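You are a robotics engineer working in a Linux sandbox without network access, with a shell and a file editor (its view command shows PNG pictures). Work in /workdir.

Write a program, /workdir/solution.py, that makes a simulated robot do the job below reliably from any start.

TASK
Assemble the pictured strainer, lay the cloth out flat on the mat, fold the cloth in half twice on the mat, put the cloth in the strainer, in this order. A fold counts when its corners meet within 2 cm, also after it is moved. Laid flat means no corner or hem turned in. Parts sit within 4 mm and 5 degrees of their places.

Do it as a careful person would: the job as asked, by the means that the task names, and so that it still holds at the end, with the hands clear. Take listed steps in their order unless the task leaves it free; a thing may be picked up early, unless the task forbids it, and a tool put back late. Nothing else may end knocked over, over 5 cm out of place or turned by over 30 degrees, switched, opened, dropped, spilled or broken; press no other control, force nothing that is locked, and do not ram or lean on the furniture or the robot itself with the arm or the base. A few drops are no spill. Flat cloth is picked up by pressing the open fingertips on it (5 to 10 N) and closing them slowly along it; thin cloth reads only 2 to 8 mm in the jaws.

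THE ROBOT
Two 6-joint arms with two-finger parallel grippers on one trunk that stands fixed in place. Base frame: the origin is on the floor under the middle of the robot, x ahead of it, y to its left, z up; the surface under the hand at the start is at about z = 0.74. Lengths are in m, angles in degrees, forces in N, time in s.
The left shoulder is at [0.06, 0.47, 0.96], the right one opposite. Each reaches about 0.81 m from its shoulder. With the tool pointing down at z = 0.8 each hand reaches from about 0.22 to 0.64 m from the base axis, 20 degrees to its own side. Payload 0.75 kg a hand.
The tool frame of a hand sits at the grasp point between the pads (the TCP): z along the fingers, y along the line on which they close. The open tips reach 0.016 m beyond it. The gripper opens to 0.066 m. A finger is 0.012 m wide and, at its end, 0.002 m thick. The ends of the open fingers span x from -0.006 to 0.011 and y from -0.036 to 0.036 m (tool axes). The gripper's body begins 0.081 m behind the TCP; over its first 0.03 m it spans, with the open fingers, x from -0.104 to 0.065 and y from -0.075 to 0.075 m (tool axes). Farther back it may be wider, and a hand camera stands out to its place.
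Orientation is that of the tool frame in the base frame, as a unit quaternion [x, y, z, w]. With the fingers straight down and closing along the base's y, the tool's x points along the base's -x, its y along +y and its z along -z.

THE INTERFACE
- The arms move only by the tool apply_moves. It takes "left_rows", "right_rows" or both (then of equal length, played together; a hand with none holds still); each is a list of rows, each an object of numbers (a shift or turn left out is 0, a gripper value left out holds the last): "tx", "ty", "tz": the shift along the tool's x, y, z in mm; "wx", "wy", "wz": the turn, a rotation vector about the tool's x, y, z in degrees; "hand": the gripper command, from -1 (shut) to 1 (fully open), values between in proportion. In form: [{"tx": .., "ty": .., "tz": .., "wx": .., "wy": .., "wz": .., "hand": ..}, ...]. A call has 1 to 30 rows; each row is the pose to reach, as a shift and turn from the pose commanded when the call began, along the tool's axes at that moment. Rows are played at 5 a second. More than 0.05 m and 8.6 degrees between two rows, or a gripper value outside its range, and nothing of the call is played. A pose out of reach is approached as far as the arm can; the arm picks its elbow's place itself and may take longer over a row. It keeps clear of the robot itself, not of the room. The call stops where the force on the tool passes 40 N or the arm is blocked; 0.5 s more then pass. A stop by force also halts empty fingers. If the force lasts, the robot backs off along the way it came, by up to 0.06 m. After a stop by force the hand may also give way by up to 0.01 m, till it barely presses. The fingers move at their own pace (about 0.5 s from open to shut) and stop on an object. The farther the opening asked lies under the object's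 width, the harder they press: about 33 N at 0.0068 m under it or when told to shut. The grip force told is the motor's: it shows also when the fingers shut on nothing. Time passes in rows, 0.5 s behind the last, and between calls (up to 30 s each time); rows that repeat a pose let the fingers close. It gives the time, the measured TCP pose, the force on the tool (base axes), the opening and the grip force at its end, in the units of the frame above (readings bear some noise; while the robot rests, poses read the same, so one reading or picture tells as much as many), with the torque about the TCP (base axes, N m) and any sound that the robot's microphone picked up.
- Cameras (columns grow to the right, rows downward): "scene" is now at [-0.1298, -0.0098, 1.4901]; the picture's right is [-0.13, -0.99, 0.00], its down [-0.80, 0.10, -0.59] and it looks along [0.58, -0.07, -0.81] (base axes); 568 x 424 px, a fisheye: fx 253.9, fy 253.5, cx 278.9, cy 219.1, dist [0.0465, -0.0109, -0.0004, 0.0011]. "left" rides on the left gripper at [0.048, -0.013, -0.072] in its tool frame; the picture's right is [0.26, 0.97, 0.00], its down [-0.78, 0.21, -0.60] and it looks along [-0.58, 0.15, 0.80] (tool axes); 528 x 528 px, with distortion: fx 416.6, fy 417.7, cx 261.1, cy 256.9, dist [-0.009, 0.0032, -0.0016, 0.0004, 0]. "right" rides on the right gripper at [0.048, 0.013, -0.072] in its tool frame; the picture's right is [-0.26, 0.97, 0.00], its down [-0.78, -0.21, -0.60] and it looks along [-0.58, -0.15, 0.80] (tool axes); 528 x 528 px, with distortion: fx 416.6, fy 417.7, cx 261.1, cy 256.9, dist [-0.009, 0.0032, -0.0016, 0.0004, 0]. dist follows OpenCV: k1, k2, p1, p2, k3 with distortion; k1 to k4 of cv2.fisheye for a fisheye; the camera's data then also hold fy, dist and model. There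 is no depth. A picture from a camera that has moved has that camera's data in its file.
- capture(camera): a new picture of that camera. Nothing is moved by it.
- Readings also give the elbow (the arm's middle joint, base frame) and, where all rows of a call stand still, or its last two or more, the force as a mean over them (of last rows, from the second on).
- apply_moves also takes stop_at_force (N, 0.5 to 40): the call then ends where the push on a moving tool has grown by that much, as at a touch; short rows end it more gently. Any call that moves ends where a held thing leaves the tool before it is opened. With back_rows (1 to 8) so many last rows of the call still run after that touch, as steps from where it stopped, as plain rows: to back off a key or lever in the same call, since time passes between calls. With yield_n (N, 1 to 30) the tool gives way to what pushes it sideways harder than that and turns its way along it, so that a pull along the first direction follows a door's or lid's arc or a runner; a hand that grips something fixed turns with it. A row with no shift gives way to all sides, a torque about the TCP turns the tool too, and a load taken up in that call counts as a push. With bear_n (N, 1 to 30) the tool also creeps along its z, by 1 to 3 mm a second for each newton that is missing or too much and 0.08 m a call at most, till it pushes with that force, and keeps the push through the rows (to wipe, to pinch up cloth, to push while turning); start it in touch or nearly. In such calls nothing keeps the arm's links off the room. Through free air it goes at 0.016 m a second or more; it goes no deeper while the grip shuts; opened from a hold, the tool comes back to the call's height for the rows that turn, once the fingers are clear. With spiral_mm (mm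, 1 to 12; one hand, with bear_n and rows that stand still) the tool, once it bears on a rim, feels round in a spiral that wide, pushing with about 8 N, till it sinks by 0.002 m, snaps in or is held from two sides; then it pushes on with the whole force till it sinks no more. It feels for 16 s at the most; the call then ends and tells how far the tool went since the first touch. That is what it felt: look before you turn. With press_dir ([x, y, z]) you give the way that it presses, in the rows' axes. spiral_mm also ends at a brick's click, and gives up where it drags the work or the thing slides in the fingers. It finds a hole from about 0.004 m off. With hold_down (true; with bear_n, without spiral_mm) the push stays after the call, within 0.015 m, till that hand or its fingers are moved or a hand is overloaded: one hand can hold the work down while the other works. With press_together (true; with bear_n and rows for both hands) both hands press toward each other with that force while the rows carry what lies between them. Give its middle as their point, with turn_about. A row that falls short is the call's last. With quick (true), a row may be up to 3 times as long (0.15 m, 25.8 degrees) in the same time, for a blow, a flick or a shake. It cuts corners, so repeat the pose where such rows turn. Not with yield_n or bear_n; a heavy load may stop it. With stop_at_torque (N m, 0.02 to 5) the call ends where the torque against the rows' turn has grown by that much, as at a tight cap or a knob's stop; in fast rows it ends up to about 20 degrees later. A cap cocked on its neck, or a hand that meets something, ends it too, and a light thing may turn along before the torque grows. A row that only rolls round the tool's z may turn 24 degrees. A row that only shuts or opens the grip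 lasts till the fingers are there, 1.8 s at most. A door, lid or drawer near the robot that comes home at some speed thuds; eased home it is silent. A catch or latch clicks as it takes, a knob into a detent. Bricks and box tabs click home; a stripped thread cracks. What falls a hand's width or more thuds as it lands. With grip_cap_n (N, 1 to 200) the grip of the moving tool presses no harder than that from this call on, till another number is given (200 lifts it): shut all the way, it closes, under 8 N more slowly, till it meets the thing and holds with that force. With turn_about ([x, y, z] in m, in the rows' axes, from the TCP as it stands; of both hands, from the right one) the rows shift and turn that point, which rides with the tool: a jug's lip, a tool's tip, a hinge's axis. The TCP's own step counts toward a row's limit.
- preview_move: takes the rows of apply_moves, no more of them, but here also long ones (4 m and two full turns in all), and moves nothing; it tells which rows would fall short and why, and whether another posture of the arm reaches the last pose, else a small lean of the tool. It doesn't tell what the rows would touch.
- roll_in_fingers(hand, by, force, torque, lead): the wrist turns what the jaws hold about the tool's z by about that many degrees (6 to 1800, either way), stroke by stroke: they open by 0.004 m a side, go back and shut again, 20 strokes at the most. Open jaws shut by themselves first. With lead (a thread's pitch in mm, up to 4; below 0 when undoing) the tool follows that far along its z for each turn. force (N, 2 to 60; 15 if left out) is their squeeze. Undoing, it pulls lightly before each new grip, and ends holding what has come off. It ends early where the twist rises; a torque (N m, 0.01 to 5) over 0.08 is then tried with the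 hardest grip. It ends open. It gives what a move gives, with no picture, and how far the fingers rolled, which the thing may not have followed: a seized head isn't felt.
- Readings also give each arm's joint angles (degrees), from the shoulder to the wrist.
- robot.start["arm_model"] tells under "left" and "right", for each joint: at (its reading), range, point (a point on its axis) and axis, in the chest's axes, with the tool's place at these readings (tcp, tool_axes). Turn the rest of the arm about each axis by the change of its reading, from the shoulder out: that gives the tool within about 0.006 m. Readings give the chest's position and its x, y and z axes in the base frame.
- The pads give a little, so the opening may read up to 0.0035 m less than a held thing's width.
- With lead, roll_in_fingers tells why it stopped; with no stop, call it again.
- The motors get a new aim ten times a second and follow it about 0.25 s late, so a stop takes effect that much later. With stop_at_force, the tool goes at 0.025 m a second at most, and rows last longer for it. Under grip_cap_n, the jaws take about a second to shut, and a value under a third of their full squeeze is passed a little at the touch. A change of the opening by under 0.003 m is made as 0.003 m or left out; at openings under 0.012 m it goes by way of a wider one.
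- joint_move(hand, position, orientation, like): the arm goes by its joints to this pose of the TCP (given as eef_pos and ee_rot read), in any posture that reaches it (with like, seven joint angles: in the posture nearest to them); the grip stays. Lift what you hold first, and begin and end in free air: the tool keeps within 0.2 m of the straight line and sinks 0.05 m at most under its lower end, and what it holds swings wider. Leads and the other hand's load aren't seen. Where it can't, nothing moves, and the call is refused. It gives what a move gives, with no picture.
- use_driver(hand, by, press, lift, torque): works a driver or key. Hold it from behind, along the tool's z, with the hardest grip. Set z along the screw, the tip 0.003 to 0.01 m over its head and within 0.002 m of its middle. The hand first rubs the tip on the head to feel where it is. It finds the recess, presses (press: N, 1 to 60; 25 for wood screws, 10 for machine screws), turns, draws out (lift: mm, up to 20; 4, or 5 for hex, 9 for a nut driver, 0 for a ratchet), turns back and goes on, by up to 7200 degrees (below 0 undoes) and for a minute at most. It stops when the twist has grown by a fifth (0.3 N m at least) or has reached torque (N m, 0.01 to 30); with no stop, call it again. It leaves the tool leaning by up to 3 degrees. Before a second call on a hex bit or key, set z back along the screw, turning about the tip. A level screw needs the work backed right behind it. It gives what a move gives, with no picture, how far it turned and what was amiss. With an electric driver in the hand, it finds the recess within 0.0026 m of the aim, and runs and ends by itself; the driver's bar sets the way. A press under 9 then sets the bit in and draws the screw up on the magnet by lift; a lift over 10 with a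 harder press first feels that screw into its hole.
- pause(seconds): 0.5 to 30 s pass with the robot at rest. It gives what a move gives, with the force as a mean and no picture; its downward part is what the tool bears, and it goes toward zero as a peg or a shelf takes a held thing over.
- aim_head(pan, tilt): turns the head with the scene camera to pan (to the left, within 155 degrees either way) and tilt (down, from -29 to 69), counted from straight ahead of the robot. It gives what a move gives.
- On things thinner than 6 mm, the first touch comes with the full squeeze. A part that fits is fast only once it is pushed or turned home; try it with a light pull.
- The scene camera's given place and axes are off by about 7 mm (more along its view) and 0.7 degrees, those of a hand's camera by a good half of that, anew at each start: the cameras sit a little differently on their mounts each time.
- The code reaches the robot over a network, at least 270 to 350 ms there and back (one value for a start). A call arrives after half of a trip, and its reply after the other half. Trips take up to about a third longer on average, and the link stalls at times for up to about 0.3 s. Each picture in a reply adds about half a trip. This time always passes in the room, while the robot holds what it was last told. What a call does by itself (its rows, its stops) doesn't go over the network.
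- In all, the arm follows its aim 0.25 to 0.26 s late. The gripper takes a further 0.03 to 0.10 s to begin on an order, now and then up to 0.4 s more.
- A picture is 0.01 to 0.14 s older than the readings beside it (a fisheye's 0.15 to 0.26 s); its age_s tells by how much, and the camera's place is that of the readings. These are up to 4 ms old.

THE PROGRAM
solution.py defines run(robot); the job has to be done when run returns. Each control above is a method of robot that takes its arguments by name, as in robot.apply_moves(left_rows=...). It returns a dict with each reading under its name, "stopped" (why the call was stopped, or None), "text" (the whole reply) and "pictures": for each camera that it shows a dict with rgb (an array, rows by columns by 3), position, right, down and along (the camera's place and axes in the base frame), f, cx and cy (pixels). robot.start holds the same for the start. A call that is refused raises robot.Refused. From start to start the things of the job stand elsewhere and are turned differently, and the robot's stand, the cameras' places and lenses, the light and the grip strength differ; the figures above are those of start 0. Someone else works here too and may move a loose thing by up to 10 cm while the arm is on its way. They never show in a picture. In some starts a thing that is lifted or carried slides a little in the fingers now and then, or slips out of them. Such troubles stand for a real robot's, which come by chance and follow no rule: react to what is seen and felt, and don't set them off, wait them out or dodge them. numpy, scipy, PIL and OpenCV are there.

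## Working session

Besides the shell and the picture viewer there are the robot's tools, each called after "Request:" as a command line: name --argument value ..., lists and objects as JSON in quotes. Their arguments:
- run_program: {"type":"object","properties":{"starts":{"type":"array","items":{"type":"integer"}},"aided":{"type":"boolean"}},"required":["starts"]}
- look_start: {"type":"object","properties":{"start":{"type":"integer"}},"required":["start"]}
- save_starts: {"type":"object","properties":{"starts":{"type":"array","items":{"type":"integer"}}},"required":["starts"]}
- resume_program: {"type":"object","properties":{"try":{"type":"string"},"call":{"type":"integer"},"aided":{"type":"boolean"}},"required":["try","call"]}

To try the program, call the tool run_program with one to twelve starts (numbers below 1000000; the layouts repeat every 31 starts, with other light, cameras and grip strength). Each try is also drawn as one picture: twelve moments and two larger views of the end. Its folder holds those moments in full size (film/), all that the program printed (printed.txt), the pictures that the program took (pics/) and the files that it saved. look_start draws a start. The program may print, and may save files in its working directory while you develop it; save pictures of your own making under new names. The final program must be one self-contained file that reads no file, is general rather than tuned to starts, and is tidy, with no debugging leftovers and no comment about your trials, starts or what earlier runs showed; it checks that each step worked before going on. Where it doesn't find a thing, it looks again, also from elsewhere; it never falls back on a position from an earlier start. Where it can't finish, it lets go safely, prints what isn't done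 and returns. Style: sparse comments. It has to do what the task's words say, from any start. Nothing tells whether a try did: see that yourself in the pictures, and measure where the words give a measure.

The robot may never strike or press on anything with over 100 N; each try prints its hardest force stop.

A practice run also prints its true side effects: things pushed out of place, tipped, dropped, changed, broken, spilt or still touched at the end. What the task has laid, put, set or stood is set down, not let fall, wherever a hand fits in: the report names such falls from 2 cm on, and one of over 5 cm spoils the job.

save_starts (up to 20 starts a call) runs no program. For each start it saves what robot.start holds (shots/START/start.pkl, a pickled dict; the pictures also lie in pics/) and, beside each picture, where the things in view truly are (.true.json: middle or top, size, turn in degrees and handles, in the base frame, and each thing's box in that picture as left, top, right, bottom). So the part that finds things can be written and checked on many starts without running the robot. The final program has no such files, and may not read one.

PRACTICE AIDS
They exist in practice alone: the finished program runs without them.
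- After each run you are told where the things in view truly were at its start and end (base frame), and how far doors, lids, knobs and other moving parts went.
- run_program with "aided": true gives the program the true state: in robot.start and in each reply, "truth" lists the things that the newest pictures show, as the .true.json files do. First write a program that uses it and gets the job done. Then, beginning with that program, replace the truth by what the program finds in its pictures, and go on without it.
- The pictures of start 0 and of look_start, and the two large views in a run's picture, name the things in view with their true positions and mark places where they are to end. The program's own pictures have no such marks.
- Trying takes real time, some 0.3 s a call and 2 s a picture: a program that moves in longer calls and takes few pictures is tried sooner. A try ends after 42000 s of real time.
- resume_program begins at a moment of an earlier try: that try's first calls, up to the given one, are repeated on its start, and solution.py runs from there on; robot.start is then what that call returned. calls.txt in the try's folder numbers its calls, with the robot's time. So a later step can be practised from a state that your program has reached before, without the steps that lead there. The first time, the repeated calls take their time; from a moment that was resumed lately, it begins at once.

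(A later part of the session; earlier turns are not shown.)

View /workdir/v/a.png

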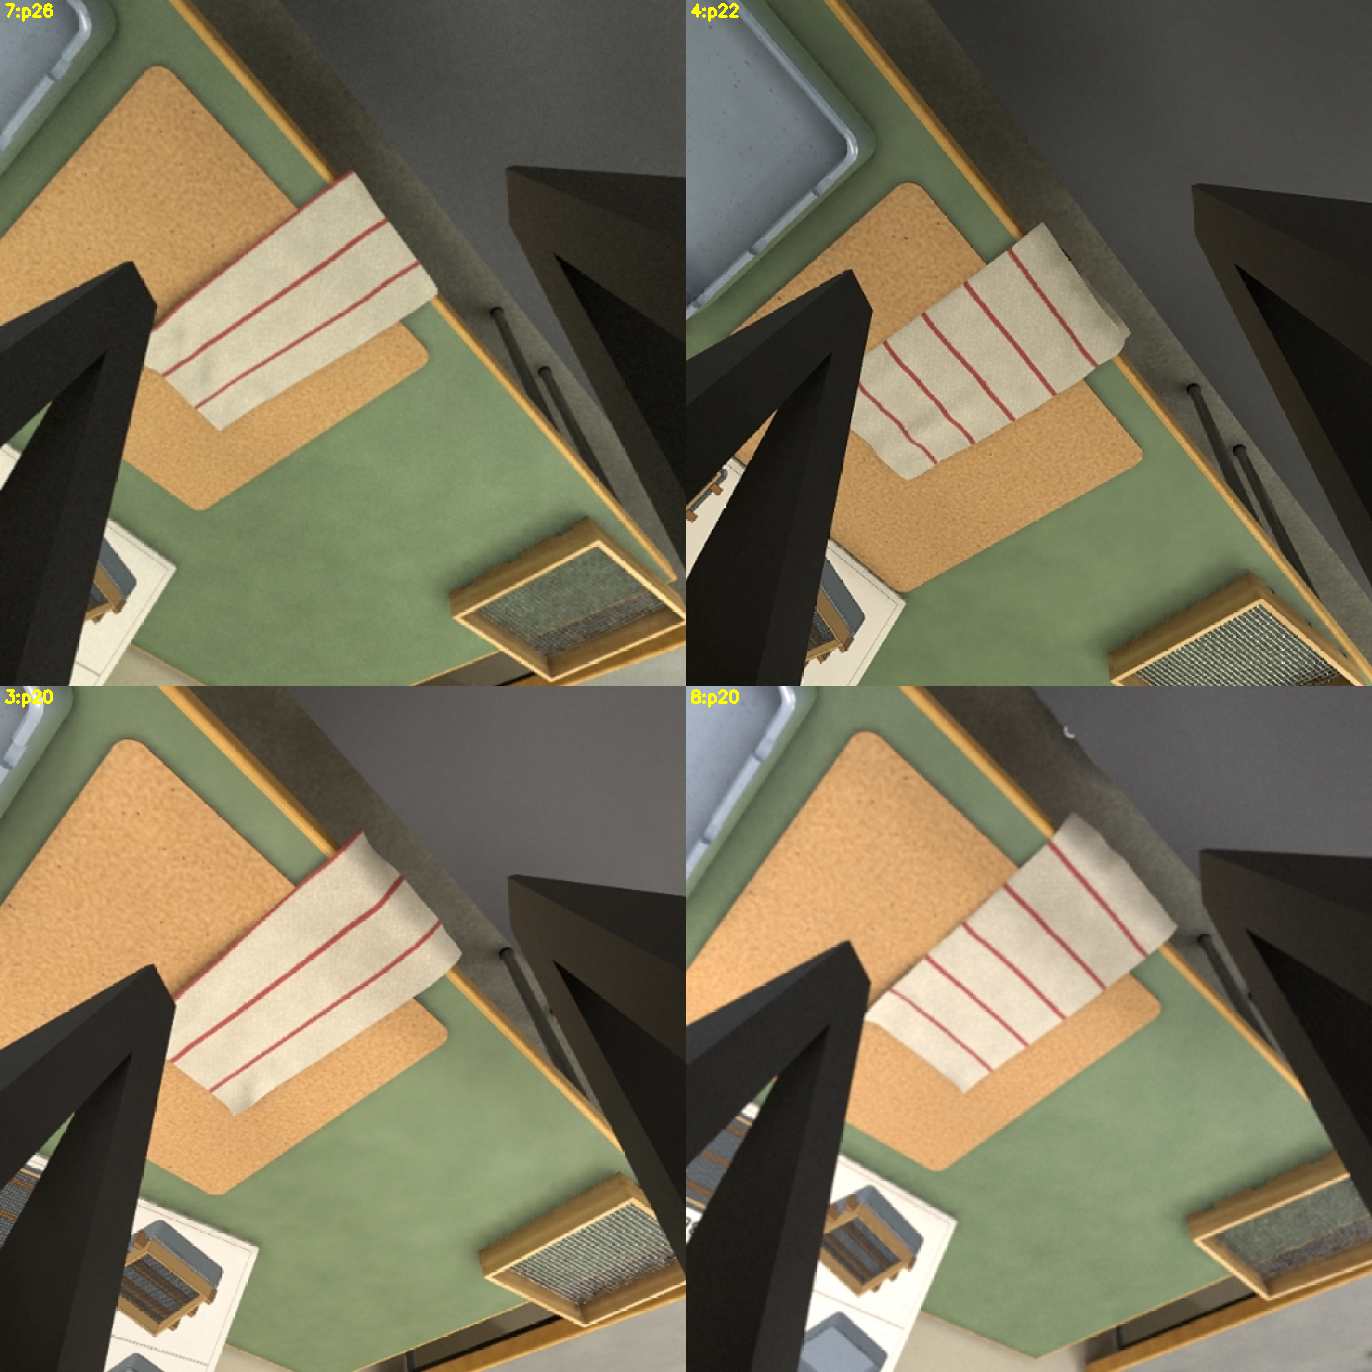

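```bash
cd /workdir && cat src/70_cloth.py
```

```text
# ---------------------------------------------------------------- handling the cloth

PRESS = 6.0
EMPTY = 0.0007
FIRM = 0.0014
LEANS = np.array([np.zeros(3)] + [toward(way) * size for size in range(4, 62, 4) for way in range(0, 360, 30)])
# The open fingertips close along a heading and meet at the spot, while the hand slides that way by so much.
# Slack is how far the heading may be changed; another try is made so much farther along it.
# With edge, it is the lower corner of a leaning fingertip that comes to the spot.
Pinch = collections.namedtuple('Pinch', 'spot closing opening slide scoop slack creep press edge gap lean', defaults=(0, 0, 0, 0, PRESS, 0, 0, 0))


def upright(T):
    """A tool's lean, as a rotation vector in degrees, and its orientation without it."""
    lean = unit(np.cross(T[:3, 2], UP)) * np.degrees(np.arccos(min(1, -T[2, 2])))
    return lean, turn(-np.radians(lean)) @ T[:3, :3]


def pairings(options):
    """Choices of one (cost, poses...) for each arm in which the arms keep apart: their costs and first poses, cheapest first."""
    for choice in sorted(itertools.product(*options.values()), key=lambda c: sum(option[0] for option in c)):
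        poses = {arm: option[1] for arm, option in zip(options, choice)}
        if len(choice) == 1 or (all(hand_gap(A, B) > 0.011 for A, B in zip(choice[0][1:], choice[1][1:]))
                                and arm_gap({arm: arm.reach(T, margin=-3) for arm, T in poses.items()}) > 0.008):
            yield sum(option[0] for option in choice), poses


def together(options):
    return next(pairings(options), (np.inf, None))


class Handling:
    """Looking at, pinching, carrying and releasing cloth with one hand or both."""

    def __init__(self, rig, mat, sieve):
        self.rig, self.mat, self.sieve = rig, mat, sieve
        self.middle = mat[:3, 3]
        self.edge = self.middle[0] - MAT_HALF - 0.042
        self.tilt = dict.fromkeys(rig.arms, 0)
        dish = sieve @ inverse(SIEVE_SEAT)
        self.obstacles = [(DISH, dish), (SIEVE, sieve)] + [(RAIL, dish @ seat) for seat in RAIL_SEATS]

    def ground(self, p):
        if square_distance(self.sieve, p) < 0.101:
            return self.sieve[2, 3] + MESH_HEIGHT
        return MAT_TOP if square_distance(self.mat, p) < MAT_HALF else TABLE

    def crowding(self, T):
        """A cost for a hand close to the strainer, the table or what stands behind the mat; infinite if too close."""
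        body = apply(T, HAND.points)
        low = body[body[:, 2] < 0.85]
        room = body[body[:, 0] > 0.22, 2].min(initial=1) - MAT_TOP + 0.005
        if len(low):
            room = min([room] + [shape.distance(S, low) for shape, S in self.obstacles])
        behind = body[body[:, 1] < self.middle[1] + 0.3] - self.middle
        beyond = (behind[:, 0] - MAT_HALF - 0.15 * behind[:, 2]).max(initial=0)
        return np.inf if room < 0.003 else 100 * (max(0, 0.012 - room) + beyond)

    # ------------------------------------------------------------ looking

    def viewpoints(self, arm, centre, radius, shares=(1, 0.6, 0.2)):
        """Costs and poses from which the hand camera sees a circle on the table, steeply and whole."""
        marks = centre + np.array([toward(way) * radius * size for way in range(0, 360, 30) for size in (0.6, 1)])
        found = []
        for share, lean, row in itertools.product(shares, range(-18, 31, 6), (-0.2, -0.1, 0)):
            T = arm.viewpoint(centre, tool_down(arm.bearing(centre) * share + 70 * min(share, 0), lean), 0.12 + 1.7 * radius, row)
            if T[2, 3] > SAFE_HEIGHT + 0.05 and arm.reach(T, margin=4) is not None:
                own = apply(inverse(T @ arm.mount), marks)
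                seen = View.sample(~arm.fingers, own[:, :2] / own[:, 2:] * arm.lens[0] + arm.lens[1])
                found.append((lean / 20 + 10 * (1 - seen.mean()) + self.crowding(T), T))
        return sorted(found, key=lambda option: option[0])[:20]

    def look(self, centre, radius=0.19):
        """Two pictures of the cloth's place: one from each free hand, or both from the hand that gets there."""
        centre = at(centre, self.ground(centre))
        options = {arm: self.viewpoints(arm, centre, radius) for arm in self.rig.arms if arm not in self.rig.holding}
        options = {arm: found for arm, found in options.items() if found}
        if len(options) == 2 and abs(centre[1]) < 0.2 and together(options)[1]:
            self.rig.go(together(options)[1])
            return Sight([self.rig.look(arm) for arm in options], centre)
        views = []
        for arm in sorted(options, key=lambda arm: options[arm][0][0] - arm.side * centre[1] * 10)[:1]:
            for found in (options[arm], [] if self.rig.holding else self.viewpoints(arm, centre, radius, (-arm.side, arm.side * 0.01 - 0.8))):
                for _, T in found[:1]:
                    self.rig.go({arm: T})
                    views.append(self.rig.look(arm))
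        if not views:
            raise Failed('no hand camera gets to see the cloth')
        return Sight(views, centre)

    def find(self, guess=None, radius=0.19):
        """A sight of the whole cloth."""
        def places():
            if guess is not None:
                yield guess
            self.rig.park()
            yield from cloth_places(self.rig.look())
            yield from (self.middle + [dx, dy, 0] for dx, dy in ((0.08, 0.33), (0, 0), (-0.05, -0.325), (0, 0.55)))

        for place in places():
            with contextlib.suppress(Failed):
                sight = self.look(place, radius)
                if sight.found and not sight.whole:
                    sight = self.look(sight.middle, 0.22)
                if sight.found:
                    return sight
        raise Failed('the cloth was not found')

    # ------------------------------------------------------------ planning

    def grips(self, arm, pinch, flip):
        """Costs and tool poses for the pinch, with the hand camera on one side of the closing line."""
        found = []
        for swerve, lean in itertools.product(np.arange(-pinch.slack, pinch.slack + 1, 15), [pinch.lean] if pinch.lean else range(-44, 45, 4)):
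            closing = pinch.closing + swerve
            R = turn(np.cross(toward(closing), UP) * np.radians(pinch.scoop)) @ tool_down(closing + flip, lean)
            height = self.ground(pinch.spot) + 0.006 * abs(R[2, 0]) + pinch.opening / 2 * abs(R[2, 1])
            aside = R[:, 0] * np.clip(R[2, 0] / 0.2, -1, 1) * 0.005 * pinch.edge
            end = pose(at(pinch.spot + aside, height) - R[:, 2] * TIP, R)
            T = shifted(end, -toward(pinch.closing) * pinch.slide)
            if all(arm.reach(S, margin=2) is not None for S in (T, backed(T, 0.016 if pinch.lean else 0.05), end)):
                cost = abs(swerve) / 15 + abs(lean) / 20 + abs(wrap(closing + flip - arm.bearing(pinch.spot))) / 120 + self.crowding(T)
                found += [(cost, T, end)] * bool(cost < np.inf and self.crowding(end) < np.inf)
        return found

    def holds(self, arm, point, before, swing, lean):
        """Costs and poses with the fingertips at point that follow the pose before, turned by swing and leaned as wanted."""
        tilt = turn([0, -np.radians(self.tilt[arm]), 0])
        leaned, R = upright(before @ pose(np.zeros(3), tilt.T))
        roll = arm.reach(before, margin=-3)[5]
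        twists = (0, 9, -9) if abs(roll) > 2.6 else (0,)
        costs = norm(LEANS - lean) / 10 + (norm(LEANS - leaned) / 12) ** 2
        for i, twist in itertools.product(np.argsort(costs), twists):
            S = turn(np.radians(LEANS[i])) @ spin(swing + twist) @ R @ tilt
            T = pose(point - S[:, 2] * TIP, S)
            joints = arm.reach(T, margin=2)
            if joints is not None and abs(joints[5] - roll) < 2.8 and self.crowding(T) < 2:
                yield costs[i] + abs(twist) / 10, T, nudged(before, difference(T, before) / 2)

    def plan(self, poses, routes, turns=None, lean=0):
        """Cost and poses that take the fingertips through the routes, turning them about the vertical by so many degrees."""
        begin = {arm: arm.reach(T, margin=-3) for arm, T in poses.items()}
        if any(q is None for q in begin.values()):
            return np.inf, None
        total, legs = 0, []
        for i in range(len(next(iter(routes.values())))):
            for count in (1, 20, 90):
                cost, leg = together({arm: list(itertools.islice(self.holds(
                    arm, np.array(routes[arm][i], float), T, np.diff(turns[arm], prepend=0)[i] if turns else 0, lean), count))
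                    for arm, T in poses.items()})
                if leg:
                    break
            else:
                dbg('no leg', i, [routes[arm][i] for arm in routes]) if os.environ.get('LEGS') else None  # DBG
                return np.inf, None
            total, poses, legs = total + cost, leg, legs + [leg]
        try:
            self.rig.lines({arm: [leg[arm] for leg in legs] for arm in poses}, 0.03, begin)
        except Failed:
            return np.inf, None
        return total / len(legs), legs

    def choose(self, pinches, routes=None, turns=None):
        """The cost and the poses of the best way to make the pinches and then follow the routes."""
        options = {(arm, flip): self.grips(arm, pinch, flip) for arm, pinch in pinches.items() for flip in (90, -90)}
        best = np.inf, None
        for flips in itertools.product((90, -90), repeat=len(pinches)):
            for cost, poses in itertools.islice(pairings({arm: options[arm, flip] for arm, flip in zip(pinches, flips)}), 0, 12, 4):
                if cost < best[0] and self.way_up(poses):
                    cost += self.plan(poses, routes, turns)[0] if routes else 0
                    best = min(best, (cost, poses), key=lambda b: b[0])
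                    if cost < np.inf:
                        break
        return best

    # ------------------------------------------------------------ touching

    def way_up(self, poses, sweep=np.zeros(3)):
        """Routes that take the hands from these poses, after a level sweep, up to a safe height."""
        routes = {}
        for arm, T in poses.items():
            p, back = tips(T) + sweep, at(-T[:3, 2], 0) * (not self.tilt[arm])
            routes[arm] = [p, p + back * 0.02 + UP * 0.035, at(p + back * 0.06, max(SAFE_HEIGHT, p[2] + 0.06))][0 if sweep.any() else 1:]
        legs = self.plan(poses, routes)[1]
        return legs and {arm: [leg[arm] for leg in legs] for arm in poses}

    def pinch(self, pinches, poses, least=FIRM, tries=3, most=FULL_OPEN):
        """Come down on the cloth and pinch it; a hand that gets too little tries again, wider. True if every hand holds some.

        A pleat that reads thicker than most is low and blunt, and its inner layers would slip out: it is gathered once more.
        """
        rig, arms = self.rig, list(poses)
        if len(arms) + len(rig.holding) == 1:
            rig.park(rig.other(arms[0]))
        above = self.way_up(poses)
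        rig.go({arm: above[arm][-1] for arm in arms}, {arm: pinches[arm].opening for arm in arms})
        rig.follow({arm: [above[arm][0], backed(T, 0.016)] for arm, T in poses.items()}, 0.025)
        rig.holding += arms
        for left in reversed(range(tries)):
            if rig.stopped or not self.gather(pinches, poses):
                return False
            if max(arm.width for arm in arms) > most:
                wider, most = -0.012, FULL_OPEN
            else:
                wider, arms = 0.012, [arm for arm in arms if arm.width < least]
            if not arms or not left:
                break
            pinches = {arm: pinches[arm]._replace(spot=pinches[arm].spot + toward(pinches[arm].closing) * pinches[arm].creep,
                                                  opening=min(pinches[arm].opening + wider, FULL_OPEN)) for arm in arms}
            poses = {arm: shifted(poses[arm], toward(pinches[arm].closing) * pinches[arm].creep) for arm in arms}
            rig.follow({arm: [shifted(arm.tool(arm.goal), UP * 0.004)] for arm in arms}, widths=dict.fromkeys(arms, 0.02))
            rig.follow({arm: [backed(T, 0.016)] for arm, T in poses.items()}, 0.008, widths={arm: pinches[arm].opening for arm in arms})
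        return self.has_cloth()

    def smooth(self, strokes, height):
        """Stroke outward over a corner with each shut hand, at that height, press it down and draw it on by the stroke's slide."""
        rig, poses = self.rig, self.choose(strokes)[1]
        begin = poses and {arm: shifted(T, UP * height - toward(strokes[arm].closing) * 0.03) for arm, T in poses.items()}
        above = begin and self.way_up(begin)
        dbg('smooth', bool(above), [(arm.name, s.slide) for arm, s in strokes.items()])  # DBG
        if not above:
            return False
        if len(poses) == 1:
            rig.park(rig.other(*poses))
        rig.go({arm: above[arm][-1] for arm in poses}, 0.0)
        rig.follow({arm: [above[arm][0], T] for arm, T in begin.items()}, 0.02)
        rig.follow({arm: [shifted(T, UP * height)] for arm, T in poses.items()}, 0.008)
        dbg_cloth('skimmed', self); dbg([mm(tips(arm.tool()) - strokes[arm].spot) for arm in poses])  # DBG
        self.gather(strokes, poses)
        dbg_cloth('drawn', self)  # DBG
        self.withdraw(list(poses))
        dbg_cloth('smoothed', self)  # DBG
        return True

    def gather(self, pinches, poses):
        """Press the open fingertips down and close them slowly."""
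        rig, arms = self.rig, list(poses)
        rig.settle(arms, 0.002, 1, 2)
        if not rig.follow({arm: [shifted(T, -UP * 0.001)] for arm, T in poses.items()}, 0.006):
            return False
        rig.play({arm: [arm.goal] * 2 for arm in arms}, None, {arm: np.outer([0.5, 1], -pinches[arm].press * UP) for arm in arms})
        dbg('pressed', [(arm.name, mm(difference(arm.tool(), T)), last_force(arm), np.round(T[:3, 0], 1), int(norm(upright(T)[0]))) for arm, T in poses.items()])  # DBG
        shares = np.linspace(0, 1, 6)[1:]
        slides = {arm: at(toward(pinches[arm].closing) * pinches[arm].slide, -pinches[arm].opening / 2 * abs(T[2, 1])) for arm, T in poses.items()}
        routes = {arm: [shifted(T, slides[arm] * s) for s in shares] for arm, T in poses.items()}
        done = rig.play(rig.lines(routes, 0.05), {arm: pinches[arm].opening * (1 - shares) + pinches[arm].gap * shares for arm in arms},
                        {arm: toward(pinches[arm].closing) * 50 * pinches[arm].slide - pinches[arm].press * UP for arm in arms})
        dbg('pinched', [(arm.name, arm.width, mm(difference(arm.tool(), routes[arm][-1]))[:3]) for arm in arms], [round(pinches[arm].opening * 1000) for arm in arms])  # DBG
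        return done

    def has_cloth(self):
        return not self.rig.stopped and all(arm.width > EMPTY for arm in self.rig.holding)

    def held_at(self):
        return {arm: tips(arm.tool(arm.goal)) for arm in self.rig.holding}

    def carry(self, routes, turns=None, step=0.025, lean=0):
        """Take the fingertips through the routes. True if the cloth is still held at the end."""
        legs = self.plan({arm: arm.tool(arm.goal) for arm in routes}, routes, turns, lean)[1]
        if legs is None:
            raise Failed('the hands do not reach the cloth\'s place')
        self.rig.follow({arm: [leg[arm] for leg in legs] for arm in routes}, step)
        return self.has_cloth()

    def release(self, way=np.zeros(3), opening=0.03, sweep=0.0, lift=0.0):
        """Open while the hands move along way, which unrolls the pinched hem, and rise."""
        rig = self.rig
        arms, rig.holding = rig.holding, []
        shares = np.linspace(0, 1, 4)[1:]
        poses = {arm: arm.tool(arm.goal) for arm in arms}
        legs = self.plan(poses, {arm: [tips(T) + way * opening / 2 + UP * lift] for arm, T in poses.items()})[1] or [poses]
        routes = {arm: [nudged(T, difference(legs[0][arm], T) * s) for s in shares] for arm, T in poses.items()}
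        paths = rig.lines(routes, 0.05)
        rig.play(paths, {arm: np.linspace(0, opening, len(path) + 1)[1:] for arm, path in paths.items()})
        dbg_cloth('opened', self, DBG.get('pairs'))  # DBG
        self.withdraw(arms, way * sweep)

    def withdraw(self, arms, sweep=np.zeros(3)):
        poses = {arm: arm.tool(arm.goal) for arm in arms}
        straight = {arm: [shifted(T, UP * 0.1)] for arm, T in poses.items()}
        self.rig.follow(self.way_up(poses, sweep) or self.way_up(poses) or straight, 0.018)

    def put_down(self):
        """Lower whatever the hands still hold, and let go."""
        points = self.held_at()
        with contextlib.suppress(Failed):
            if max(p[2] for p in points.values()) > MAT_TOP + 0.03:
                low = {arm: np.clip(at(p, 0), self.middle + [-0.12, -0.12, 0.02], self.middle + [0.1, 0.35, 0.02]) for arm, p in points.items()}
                self.carry({arm: [at(low[arm], p[2]), low[arm]] for arm, p in points.items()})
        self.release()
```

```bash
cd /workdir && cat src/75_steps.py
```

```text
# ---------------------------------------------------------------- spreading, folding and stowing the cloth

VARIANT = dict(hem=0, hem_release='low', near=1, margin=0.002, two_opening=0.044, hem_opening=0.04, touch=0.005, two_release='sweep', bias=0.001, stow='tip', stow_opening=0.055, spring=0.007, way=-135)  # DBG
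RELEASES = dict(leave=(0, dict(opening=0.04, sweep=0.0)), sweep=(30, dict(opening=0.016, sweep=0.028, lift=0.005)), wide=(0, dict(opening=0.06)), plain=(0, dict(opening=0.03)), back=(-25, dict(opening=0.03)), ahead=(30, dict(opening=0.03)), low=(0, dict(opening=0.04, lift=-0.007)))  # DBG
# Where the fingertips meet, along the hem and inward from a corner, and their opening (mm).
STYLES = [(14, 11, 32), (14, 16, 40)]
PLEAT = 0.015
AWAY = toward(0)


def landing(end, way, length, drag=0.04):
    """A way for the fingertips that lays hanging cloth down so that it trails behind them."""
    s = np.linspace(0, 1, 8)[:, None]
    path = end - way * (length + drag) * (1 - s) + UP * (length - 0.004) * (1 - 0.25 * s - 0.75 * s ** 2.5)
    return [path[0] + UP * 0.03, *path]


def part(routes, first, end=None):
    return {arm: route[first:end] for arm, route in routes.items()}


class Laundry(Handling):
    def __init__(self, rig, mat, sieve):
        super().__init__(rig, mat, sieve)
        # The flat cloth's place: on the mat, and as far as it allows in both arms' reach.
        self.place = self.middle + [-0.025, np.clip(-0.4 * self.middle[1], -0.025, 0.01), 0]
        # For the second fold both hands take the strip by that end which lies nearer to the robot's middle.
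        self.side = 1 if self.middle[1] > -0.02 else -1
        self.slant = -self.side * 30 * (self.side * self.middle[1] < 0.03)
        self.strip = self.middle + ([-0.04, self.side * 0.018, 0] if self.slant else
                                    [-0.075, np.clip(self.side * 0.1 - self.middle[1], -0.025, 0.028), 0])

    def on_mat(self, points, margin=0.0):
        return square_distance(self.mat, points).max() < MAT_HALF - margin

    def over_edge(self, end, length, low):
        """A landing that draws the hanging cloth up over the table's near edge, which unrolls its hem."""
        marks = (0.02, length + 0.04), (-0.08, length + 0.025), (-0.08, low), (0.01, low)
        return [at([self.middle[0] - MAT_HALF + x, end[1]], TABLE + z) for x, z in marks] + [end]

    def lay(self, routes, way, style, turns=None):
        """Follow the routes down to the mat and let go there."""
        lean, options = RELEASES[style]
        if not self.carry(routes, turns, step=0.018, lean=np.cross(-way, UP) * lean):
            return False
        dbg_cloth('laid', self, DBG.get('pairs')); dbg([(arm.name, int(norm(upright(arm.tool())[0])), mm(tips(arm.tool()) - routes[arm][-1])) for arm in routes], dbg_widths(self))  # DBG
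        self.release(way * ('sweep' in options), **options)
        return True

    # ------------------------------------------------------------ spreading

    def take_corner(self, sight, skip):
        """Pinch a corner of the outline, with the left hand if it gets there. Returns the arm that holds it."""
        corners = sight.corners[skip:] + sight.corners[:skip]
        for arm, corner in itertools.product(self.rig.arms, corners):
            pinches = {arm: Pinch(corner.place + corner.inward * 0.015, heading(corner.inward) + 90, 0.042, slack=45)}
            cost, poses = self.choose(pinches)
            if cost < 8:
                dbg('CORNER', arm.name, corner.place, corner.doubt, 'off', dbg_off(self, corner.place), cost)  # DBG
                return arm if self.pinch(pinches, poses, tries=2) else None
        raise Failed('no corner of the cloth is in reach')

    def hang(self, arm, point, roll):
        """Lift the held cloth clear of the table and bring it to point, with the wrist at that angle."""
        T = arm.tool(arm.goal)
        here, inward = tips(T), unit(at(point - tips(T), 0))
        swing = arm.bearing(point) + roll - arm.bearing(here) - wrap(heading(-upright(T)[1][:, 0]) - arm.bearing(here))
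        self.rig.park(self.rig.other(arm))
        return self.carry({arm: [here + inward * 0.03 + UP * 0.11, at(here + inward * 0.11, 1.09), point]}, {arm: np.array([0, 0.6, 1]) * swing})

    def second_pinches(self, sight, held):
        """Costs and pinches for the right hand: on a corner next to the held one, or on a hem by the farthest."""
        farthest = norm(sight.outline - held).max()
        for corner in sight.corners:
            distance = norm(corner.place - held)
            if distance > max(farthest - 0.015, SIDE):
                for hem in sight.legs(corner):
                    length = min(norm(hem - corner.place), 0.11)
                    spot = corner.place + unit(hem - corner.place) * max(length - 0.02, 0.02)
                    inward = sight.inward(spot, 0.015)
                    yield (corner.doubt + abs(corner.angle - 90) / 30 + 3 - 30 * length,
                           Pinch(spot + inward * 0.011, heading(inward), 0.032, slack=30, creep=0.006))
            elif distance > 0.19:
                yield 2 * corner.doubt - 1, self.corner_pinch(corner, unit(held - corner.place))[0]

    def trail(self):
        """The left hand draws the hanging cloth down along the mat. Returns the right hand's pinch on it."""
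        rig, start = self.rig, np.array([0.42, min(self.middle[1], -0.01), 1.13])
        end = at(start + [0, 0.36, 0], MAT_TOP + 0.02)
        for roll, limit in ((-30, 4), (60, 5), (15, np.inf)):
            if not self.hang(rig.left, start, roll):
                return None
            rig.rest(1)
            if not self.carry({rig.left: [start + [0, 0.02, -0.04], end]}, step=0.02):
                return None
            sight = self.look(end - [0.02, 0.26, 0], 0.17)
            dbg_cloth('kite', self)  # DBG
            for cost, pinch in sorted(self.second_pinches(sight, end), key=lambda option: option[0]) if sight.found else []:
                dbg('tip', cost, pinch.spot[:2], 'off', dbg_off(self, pinch.spot), norm(pinch.spot - end))  # DBG
                poses = cost < limit and self.choose({rig.right: pinch})[1]
                if poses:
                    return {rig.right: pinch}, poses
                if cost > limit:
                    break
        return None

    def open_out(self, sight, skip):
        """Hang the cloth from a corner, take it with the other hand as well, and lay it out."""
        rig, arm = self.rig, self.take_corner(sight, skip)
        if arm is rig.right:
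            if self.hang(arm, np.array([0.36, self.middle[1] - 0.06, 1.1]), 0):
                self.carry({arm: [at([0.34, 0.13], MAT_TOP + 0.02)]}, step=0.02)
            return False
        second = arm and self.trail()
        if not second or not self.pinch(*second, tries=2):
            return False
        points = self.held_at()
        width = norm(points[rig.left] - points[rig.right]) - 0.01
        return self.through({arm: p + UP * 0.05 for arm, p in points.items()}) and self.lay_out(self.stretch(width), 0.02, False, 'sweep')

    def line(self, middle, width):
        return {arm: middle + [0, arm.side * width / 2, 0] for arm in self.rig.arms}

    def through(self, *stages, step=0.025):
        return self.carry({arm: [stage[arm] for stage in stages] for arm in stages[0]}, step=step)

    def stretch(self, width):
        """Part the hands over the mat till the cloth just holds them back; returns how far apart they are then, or None if it is lost."""
        rig, high, lags = self.rig, at([0.45, self.place[1] + 0.015], 1.01), []
        for wanted in np.arange(width - 0.012, 0.4, 0.012):
            if not self.through(self.line(high, wanted), step=0.025):
                return None
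            width = tips(rig.left.tool())[1] - tips(rig.right.tool())[1]
            dbg('stretching', wanted, width, dbg_widths(self))  # DBG
            lags.append(wanted - width)
            if len(lags) > 2 and lags[-1] > min(np.min(lags[1:]), 0.003) + 0.0045:
                break
        dbg('stretched', 0.0, width, dbg_widths(self)); dbg_cloth('taut', self)  # DBG
        return width - 0.002

    def laying_path(self, width, gathered, away):
        length = min(SIDE - gathered, SIDE ** 2 / (width + 0.025))
        end = self.place + [0, max(0, self.middle[1] - 0.145 + width / 2 - self.place[1]), 0.008]
        ahead = AWAY * (SIDE / 2 - gathered)
        return self.over_edge(end + ahead, SIDE - gathered, SIDE - gathered - 0.035) if away else landing(end - ahead, -AWAY, length)

    def lay_out(self, width, gathered, away, style):
        """Lay the cloth that hangs between the hands down, away from the robot or toward it."""
        if width is None:
            return False
        first, *path = [self.line(p, width) for p in self.laying_path(width, gathered, away)]
        if not self.through(first):
            return False
        self.rig.rest(0.8)
        dbg_cloth('curtain', self); dbg(dbg_widths(self))  # DBG
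        return self.lay({arm: [stage[arm] for stage in path] for arm in self.rig.arms}, AWAY if away else -AWAY, style)

    @staticmethod
    def corner_pinch(corner, along, straight=False):
        """A pinch across that hem of the corner which runs most nearly along the given way; also the hem's direction."""
        inset, depth, opening = np.array(STYLES[VARIANT['hem']]) / 1000
        side = np.sign(np.cross(along, corner.inward)[2]) or 1
        hem = along if straight else spin(-45 * side) @ corner.inward
        inward = spin(90 * side) @ hem
        return Pinch(corner.place + hem * inset + inward * depth, heading(inward), opening, slack=45, creep=0.006), hem

    def pair_job(self, sight, a, b):
        """Pinches at the corners a (left hand) and b, and the way from there to the mat."""
        rig, along, straight = self.rig, unit(b.place - a.place), sight.off_hem(a, b) < 0.04
        inset, depth, opening = np.array(STYLES[VARIANT['hem']]) / 1000
        (left, left_hem), (right, right_hem) = self.corner_pinch(a, along, straight), self.corner_pinch(b, -along, straight)
        pinches, middle, apart = {rig.left: left, rig.right: right}, (left.spot + right.spot) / 2, left.spot - right.spot
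        swing, width = wrap(90 - heading(apart)), np.clip(norm(b.place - a.place), 0.262, 0.272) - 2 * inset + 0.003
        inward = unit(sight.points.mean(0) - middle)
        near = (spin(swing) @ inward)[0] > 0
        away = not near or VARIANT['near']
        path = self.laying_path(width, depth + opening / 2, away)
        lifts = [middle + inward * 0.01 + UP * 0.04, at(middle + inward * 0.04, 0.87), at(middle * 0.6 + path[0] * 0.4, 0.96),
                 at(middle * 0.3 + path[0] * 0.7, 1.02)]
        shares = np.array([0, 0, 0.5] + [1] * (len(path) + 1))
        slack = max(min(norm(apart), width) - 0.017, 0.15)
        widths = [norm(apart) - 0.004] + [slack] * 3 + [width] * len(path)
        routes = {arm: [p + spin(swing * s) @ unit(apart) * arm.side * w / 2 for p, s, w in zip(lifts + path, shares, widths)] for arm in rig.arms}
        turns = {arm: (swing + wrap(heading(-apart) - heading(hem))) * shares for arm, hem in zip(rig.arms, (left_hem, -right_hem))}
        cost, poses = self.choose(pinches, routes, turns)
        return cost + abs(swing) / 60 + 3 * near, pinches, poses, routes, turns, width if straight else None, slack, away, near

    def lay_by_corners(self, sight, pairs):
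        """Lift the cloth by two corners and lay it on the mat."""
        best = np.inf,
        for doubt, a, b in pairs:
            for pair in ((a, b), (b, a)):
                if doubt + 1 < best[0] and pair[0].place[1] > pair[1].place[1] - 0.08:
                    job = self.pair_job(sight, *pair)
                    dbg('hem', doubt, job[0], [dbg_off(self, c.place) for c in pair], [dbg_ids(self, c.place)[0] for c in pair], job[5] is not None)  # DBG
                    best = min(best, (doubt + job[0] / 3,) + job[1:], key=lambda b: b[0])
        if best[0] == np.inf:
            raise Failed('no two corners of the cloth are in reach')
        _, pinches, poses, routes, turns, width, slack, away, near = best
        dbg('chosen', 'near' if near else 'far', 'away' if away else 'toward')  # DBG
        if not (self.pinch(pinches, poses) and self.carry(part(routes, 0, 1)) and self.carry(part(routes, 1, 4), part(turns, 1, 4))):
            return False
        _, depth, opening = np.array(STYLES[VARIANT['hem']]) / 1000
        return self.lay_out(width or self.stretch(slack + 0.01), depth + opening / 2, away, 'plain' if near else VARIANT['hem_release'])

    def lies_flat(self, sight):
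        if sight.area < 0.93:
            return False
        corners, sides, stray = sight.rectangle()
        dbg('flat?', sight.area, mm(sides[:3]), mm(sides[3:]), stray, [dbg_off(self, p) for p in corners], corners.mean(0) - self.place, heading(corners[3] + corners[2] - corners[0] - corners[1]))  # DBG
        return sides.min() > 0.256 and stray < 0.012 and self.on_mat(corners, -0.008)

    def spread(self, sight=None):
        """Lay the cloth flat on the mat; returns the sight of it."""
        pair_tries = misses = 0
        for _ in range(14):
            sight = sight or self.find()
            DBG['pairs'] = None; dbg_cloth('STATE', self); dbg_time()  # DBG
            if self.lies_flat(sight) and False or dbg_flat(self):
                return sight
            pairs = [pair for pair in sight.pairs() if pair[0] < (9 if sight.area > 0.7 else 7)][:3]
            by_pair = pairs and sight.area > 0.33 and abs(sight.middle[1]) < 0.25 and pair_tries < (6 if sight.area > 0.7 else 2)
            try:
                if by_pair:
                    pair_tries += 1
                    VARIANT.update(hem=(pair_tries - 1) // 2 % 2); dbg('HEM', VARIANT['hem'], VARIANT['hem_release'])  # DBG
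                    done = self.lay_by_corners(sight, pairs)
                else:
                    pair_tries = 0
                    done = self.open_out(sight, misses % 3)
                    misses = 0 if done else misses + 1
            except Failed as trouble:
                dbg('TROUBLE', trouble)  # DBG
                pair_tries, done = 6 if by_pair else 0, False
            dbg('STEP', 'hem' if by_pair else 'corner', done, dbg_widths(self))  # DBG
            if self.rig.holding:
                self.put_down()
            sight = self.find(self.place if done else sight.middle)
        raise Failed('the cloth could not be laid flat')

    # ------------------------------------------------------------ folding

    def hang_job(self, pinches, path, way, swing=0.0):
        """Cost, poses, routes and turns for lifting the pinched cloth and laying it along the path, turned by swing."""
        middle = np.mean([pinch.spot for pinch in pinches.values()], 0)
        lifts = [middle + UP * 0.04, *np.linspace(at(middle, path[0][2]), path[0], 4)]
        swings = np.broadcast_to(swing, len(path))
        swings = np.r_[np.array([0, 0, 1 / 3, 2 / 3]) * swings[0], swings]
        routes = {arm: [p + spin(s) @ (pinch.spot - middle) for p, s in zip(lifts + path[1:], swings)] for arm, pinch in pinches.items()}
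        turns = dict.fromkeys(pinches, swings)
        cost, poses = self.choose(pinches, routes, turns)
        return cost + abs(swings[-1]) / 90, pinches, poses, routes, turns, way

    def fold(self, job, release, **firmness):
        cost, pinches, poses, routes, turns, way = job
        if cost == np.inf:
            raise Failed('the hands do not reach across the cloth')
        dbg('fold plan', cost, [(arm.name, p.spot[:2], int(turns[arm][-1])) for arm, p in pinches.items()], heading(way))  # DBG
        crease = np.mean([p.spot for p in pinches.values()], 0); DBG['pairs'] = dbg_pairs(self, crease, list(pinches.values())[0].closing)  # DBG
        if not self.pinch(pinches, poses, **firmness):
            return False
        dbg_cloth('gathered', self, DBG['pairs'])  # DBG
        if not (self.carry(part(routes, 0, 2), step=0.018) and self.carry(part(routes, 2, 5), part(turns, 2, 5), step=0.018)):
            return False
        self.rig.rest(0.8)
        dbg_cloth('lifted', self, DBG['pairs']); dbg(dbg_widths(self), [tips(arm.tool()) for arm in pinches]); self.rig.look()  # DBG
        return self.lay(part(routes, 5), way, release, {arm: t[5:] - t[4] for arm, t in turns.items()})

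    def halve(self, pinches, length, release):
        """Lift the cloth by a pleat in each hand, so that both halves hang, and lay it down with the fold away from the robot."""
        along = pinches[self.rig.left].spot - pinches[self.rig.right].spot
        way = toward(self.slant)
        end = self.folded + way * (SIDE / 4 - PLEAT) + UP * 0.009
        middle = end - way * 0.07 + UP * 0.034
        path = self.over_edge(middle, SIDE / 2 - PLEAT, length) + [end]
        swings = wrap(90 - heading(along)) + self.slant * np.array([0, 0, 0, 0, 1, 1])
        return self.fold(self.hang_job(pinches, path, way, swings), release)

    def fold_once(self, sight):
        """The upper half is left a little shorter, so that the second fold can be lifted by the lower layer."""
        quad = sight.rectangle()[0]
        ends = (quad[0] + quad[3]) / 2, (quad[1] + quad[2]) / 2
        along = unit(ends[0] - ends[1])
        self.folded = self.strip
        return self.halve({arm: Pinch(end - along * arm.side * 0.025 + spin(90) @ along * VARIANT['margin'], heading(along) + 90, 0.04)
                           for arm, end in zip(self.rig.arms, ends)}, 0.085, 'sweep')

    def fold_again(self, sight):
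        quad = sight.quad()
        self.folded = at([self.strip[0], max(0.01, self.middle[1] - 0.08)], MAT_TOP)
        hem, crease = (quad[0] + quad[1]) / 2, (quad[2] + quad[3]) / 2
        across = unit(crease - hem)
        bias = spin(90 * self.side) @ across * VARIANT['bias']
        pinches = [Pinch(crease - across * 0.017 + bias, heading(across) + 90, VARIANT['two_opening']),
                   Pinch(hem + across * VARIANT['touch'] + bias, heading(across) + 90, VARIANT['hem_opening'], edge=1)]
        return self.halve(dict(zip(self.rig.arms, pinches[::self.side])), 0.075, VARIANT['two_release'])

    def square_up(self, sight, corners):
        """Press the corners of a diagonal down, and stretch it if it is the shorter one."""
        quad = sight.quad()
        lengths = norm(quad[:2] - quad[2:])
        near, far = sight.rectangle()[0][[corners, corners + 2]]
        short = (lengths[1 - corners] - lengths[corners]) / 2
        pull, outward = short + VARIANT['spring'] if short > 0.003 else 0, unit(near - far)
        dbg('diagonal', corners, short, pull)  # DBG
        strokes = [Pinch(near + outward * (pull - 0.016), heading(outward), 0, pull, slack=90, press=4),
                   Pinch(far + outward * 0.016, heading(-outward), 0, slack=90, press=5)]
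        return self.smooth(dict(zip(self.rig.arms, strokes[::-1] if corners else strokes)), 0.008)

    def pat(self, sight):
        """Press the stack of corners down."""
        quad = sight.quad()
        corner = quad[1 if self.side > 0 else 0]
        outward = unit(corner - quad.mean(0))
        return self.smooth({self.rig.right: Pinch(corner - outward * 0.022, heading(outward), 0, slack=90, press=5)}, 0.012)

    # ------------------------------------------------------------ stowing

    def stow(self, sight, place, corner):
        """Take the folded cloth by its closed corner, and lay it into the sieve."""
        quad, way, opening = sight.quad(), toward(VARIANT['way']), VARIANT['stow_opening']
        outward = unit(quad[corner] - quad.mean(0))
        reach = 0.095
        if VARIANT['stow'] == 'mid':  # DBG
            outward = unit((quad[corner] + quad[VARIANT['other']]) / 2 - quad.mean(0)); reach = 0.067  # DBG
        edge = quad.mean(0) + outward * ((sight.outline - quad.mean(0)) @ outward).max()
        inset = opening - 0.01
        pinch = Pinch(edge - outward * inset, heading(-outward), opening, slide=opening / 2, scoop=6)
        first, *path = landing(place + way * (reach - inset) + UP * 0.009, way, 2 * reach - inset)
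        dbg('stow', place)  # DBG
        arm = self.rig.left if outward[1] > 0 and place[2] < 0.76 else self.rig.right
        job = self.hang_job({arm: pinch}, [first + UP * 0.025] + path, way, wrap(heading(way) - heading(outward)))
        return self.fold(job, 'leave', least=0.003)
```

```bash
cd /workdir && cat src/10_core.py
```

```text
"""Assemble the strainer, lay the cloth flat, fold it twice and put it in the strainer."""
import collections
import contextlib
import functools
import itertools

import cv2
import numpy as np
from scipy.ndimage import map_coordinates, maximum_filter1d
from scipy.spatial.transform import Rotation

TABLE = 0.74
MAT_TOP = TABLE + 0.004
UP = np.array([0.0, 0.0, 1.0])


class Failed(Exception):
    """A step that could not be completed."""


# ---------------------------------------------------------------- geometry

def unit(v):
    v = np.asarray(v, float)
    return v / np.maximum(np.linalg.norm(v, axis=-1, keepdims=True), 1e-12)


def norm(v):
    return np.linalg.norm(v, axis=-1)


def turn(rotvec):
    return cv2.Rodrigues(np.asarray(rotvec, float))[0]


def rotvec(R):
    return Rotation.from_matrix(R).as_rotvec()


def spin(degrees):
    return turn(UP * np.radians(degrees))


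def heading(v):
    return np.degrees(np.arctan2(v[1], v[0]))


def toward(degrees):
    return spin(degrees)[:, 0]


def wrap(degrees, period=360):
    return (degrees + period / 2) % period - period / 2


def at(p, z):
    return np.array([p[0], p[1], z], float)


def pose(p, R=np.eye(3)):
    T = np.eye(4)
    T[:3, :3], T[:3, 3] = R, p
    return T


def apply(T, points):
    return np.asarray(points, float) @ T[:3, :3].T + T[:3, 3]


def inverse(T):
    return pose(-T[:3, :3].T @ T[:3, 3], T[:3, :3].T)


def shifted(T, v):
    return pose(T[:3, 3] + v, T[:3, :3])


def backed(T, distance):
    return shifted(T, -T[:3, 2] * distance)


def nudged(T, x):
    """T shifted by x[:3] and turned about its own origin by x[3:], in base axes."""
    return pose(T[:3, 3] + x[:3], turn(x[3:]) @ T[:3, :3])


def difference(A, B):
    """The nudge that takes B to A."""
    return np.r_[A[:3, 3] - B[:3, 3], rotvec(A[:3, :3] @ B[:3, :3].T)]


def orthonormal(M):
    U, _, V = np.linalg.svd(np.asarray(M, float))
    return U @ V


def tool_down(yaw, lean=0.0, lean_heading=None):
    """Fingers down, the hand camera looking along yaw; the tips then swung by lean toward lean_heading."""
    axis = np.cross(toward(yaw if lean_heading is None else lean_heading), UP)
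    return turn(axis * np.radians(lean)) @ spin(yaw) @ np.diag([-1.0, 1.0, -1.0])


def least_squares(residuals, x, scale=1.0, steps=5):
    """Gauss-Newton with Cauchy weights; x is in units of its prior spread about zero."""
    x = np.array(x, float)
    for _ in range(steps):
        r = residuals(x)
        J = np.stack([(residuals(x + 1e-3 * e) - r) / 1e-3 for e in np.eye(len(x))], 1)
        w = 1 / (1 + (r / scale) ** 2)
        x -= np.linalg.solve(J.T @ (J * w[:, None]) + np.eye(len(x)), J.T @ (w * r) + x)
    return x


def disc(radius):
    size = 2 * int(round(radius)) + 1
    return cv2.getStructuringElement(cv2.MORPH_ELLIPSE, (size, size))


def blur(image, sigma):
    return cv2.GaussianBlur(np.asarray(image, np.float32), (0, 0), sigma)


def largest(mask):
    count, labels, stats, _ = cv2.connectedComponentsWithStats(mask.astype(np.uint8))
    if count < 2:
        return np.zeros(mask.shape, bool)
    return labels == 1 + np.argmax(stats[1:, cv2.CC_STAT_AREA])


# ---------------------------------------------------------------- pictures

class View:
    """One picture with its lens, its pose T and colour features."""

    def __init__(self, picture, balance, hidden=None):
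        self.raw = np.asarray(picture['rgb'])[..., :3]
        axes = np.array([picture['right'], picture['down'], picture['along']]).T
        self.given = self.T = pose(picture['position'], orthonormal(axes))
        self.f = np.array([picture['f'], picture.get('fy', picture['f'])])
        self.c = np.array([picture['cx'], picture['cy']])
        self.dist = np.array(picture['dist'], float)
        self.fisheye = picture['model'] == 'fisheye'
        self.hidden = np.zeros(self.raw.shape[:2], bool) if hidden is None else hidden
        self.develop(balance)

    def develop(self, balance):
        self.rgb = self.raw.astype(np.float32) * np.float32(balance)
        logs = np.log(blur(self.rgb, 0.5 if self.fisheye else 0.8) + 4)
        self.red = logs[..., 0] - logs[..., 1]
        self.blue = logs[..., 2] - logs[..., 1]
        self.light = logs[..., 1]
        self.dark = self.raw.max(2) < 55

    @property
    def eye(self):
        return self.T[:3, 3]

    def project(self, points):
        X = (np.asarray(points, float) - self.eye) @ self.T[:3, :3]
        d = self.dist
        if self.fisheye:
            r = np.hypot(X[..., 0], X[..., 1]) + 1e-12
            t = np.arctan2(r, X[..., 2])
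            gain = t * np.polyval([d[3], d[2], d[1], d[0], 1], t * t) / r
            return X[..., :2] * gain[..., None] * self.f + self.c
        z = np.maximum(X[..., 2], 1e-3)
        x, y = X[..., 0] / z, X[..., 1] / z
        r2 = np.minimum(x * x + y * y, 2)
        k = np.polyval([d[4], d[1], d[0], 1], r2)
        u = x * k + 2 * d[2] * x * y + d[3] * (r2 + 2 * x * x)
        v = y * k + 2 * d[3] * x * y + d[2] * (r2 + 2 * y * y)
        return np.stack([u, v], -1) * self.f + self.c

    def own_rays(self, pixels):
        K = np.array([[self.f[0], 0, self.c[0]], [0, self.f[1], self.c[1]], [0, 0, 1]])
        undistort = cv2.fisheye.undistortPoints if self.fisheye else cv2.undistortPoints
        flat = undistort(np.asarray(pixels, float).reshape(-1, 1, 2), K, self.dist).reshape(-1, 2)
        return np.c_[flat, np.ones(len(flat))]

    def land(self, own_rays, z):
        rays = own_rays @ self.T[:3, :3].T
        return self.eye + rays * ((z - self.eye[2]) / rays[:, 2])[:, None]

    @staticmethod
    def sample(image, pixels, outside=0.0):
        return map_coordinates(np.asarray(image, np.float32), [pixels[..., 1], pixels[..., 0]], order=1, cval=outside)


class Plan:
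    """A level grid onto which pictures are mapped; rows run along x, columns along y."""

    def __init__(self, centre, half_x, half_y, step):
        self.step = step
        self.origin = np.array([centre[0] - half_x, centre[1] - half_y])
        self.z = centre[2]
        self.shape = (int(round(2 * half_x / step)) + 1, int(round(2 * half_y / step)) + 1)
        self.points = self.place(np.stack(np.indices(self.shape), -1))

    def place(self, cells):
        xy = self.origin + np.asarray(cells) * self.step
        return np.concatenate([xy, np.full(xy.shape[:-1] + (1,), self.z)], -1)

    def cell(self, points):
        return (np.asarray(points)[..., :2] - self.origin) / self.step

    def map(self, view, *images):
        """The images on the grid, and last where the view sees it."""
        uv = view.project(self.points).astype(np.float32)
        maps = [cv2.remap(np.asarray(i, np.float32), uv, None, cv2.INTER_LINEAR) for i in images + (~view.hidden,)]
        return maps[:-1] + [maps[-1] > 0.99]

    def read(self, image, points):
        return View.sample(image, self.cell(points)[..., ::-1])

    def box(self, mask):
        """Middle, side lengths and heading of the smallest rectangle round the mask."""
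        centre, size, angle = cv2.minAreaRect(np.argwhere(mask).astype(np.float32))
        return self.place(centre), np.array(size) * self.step, angle
```

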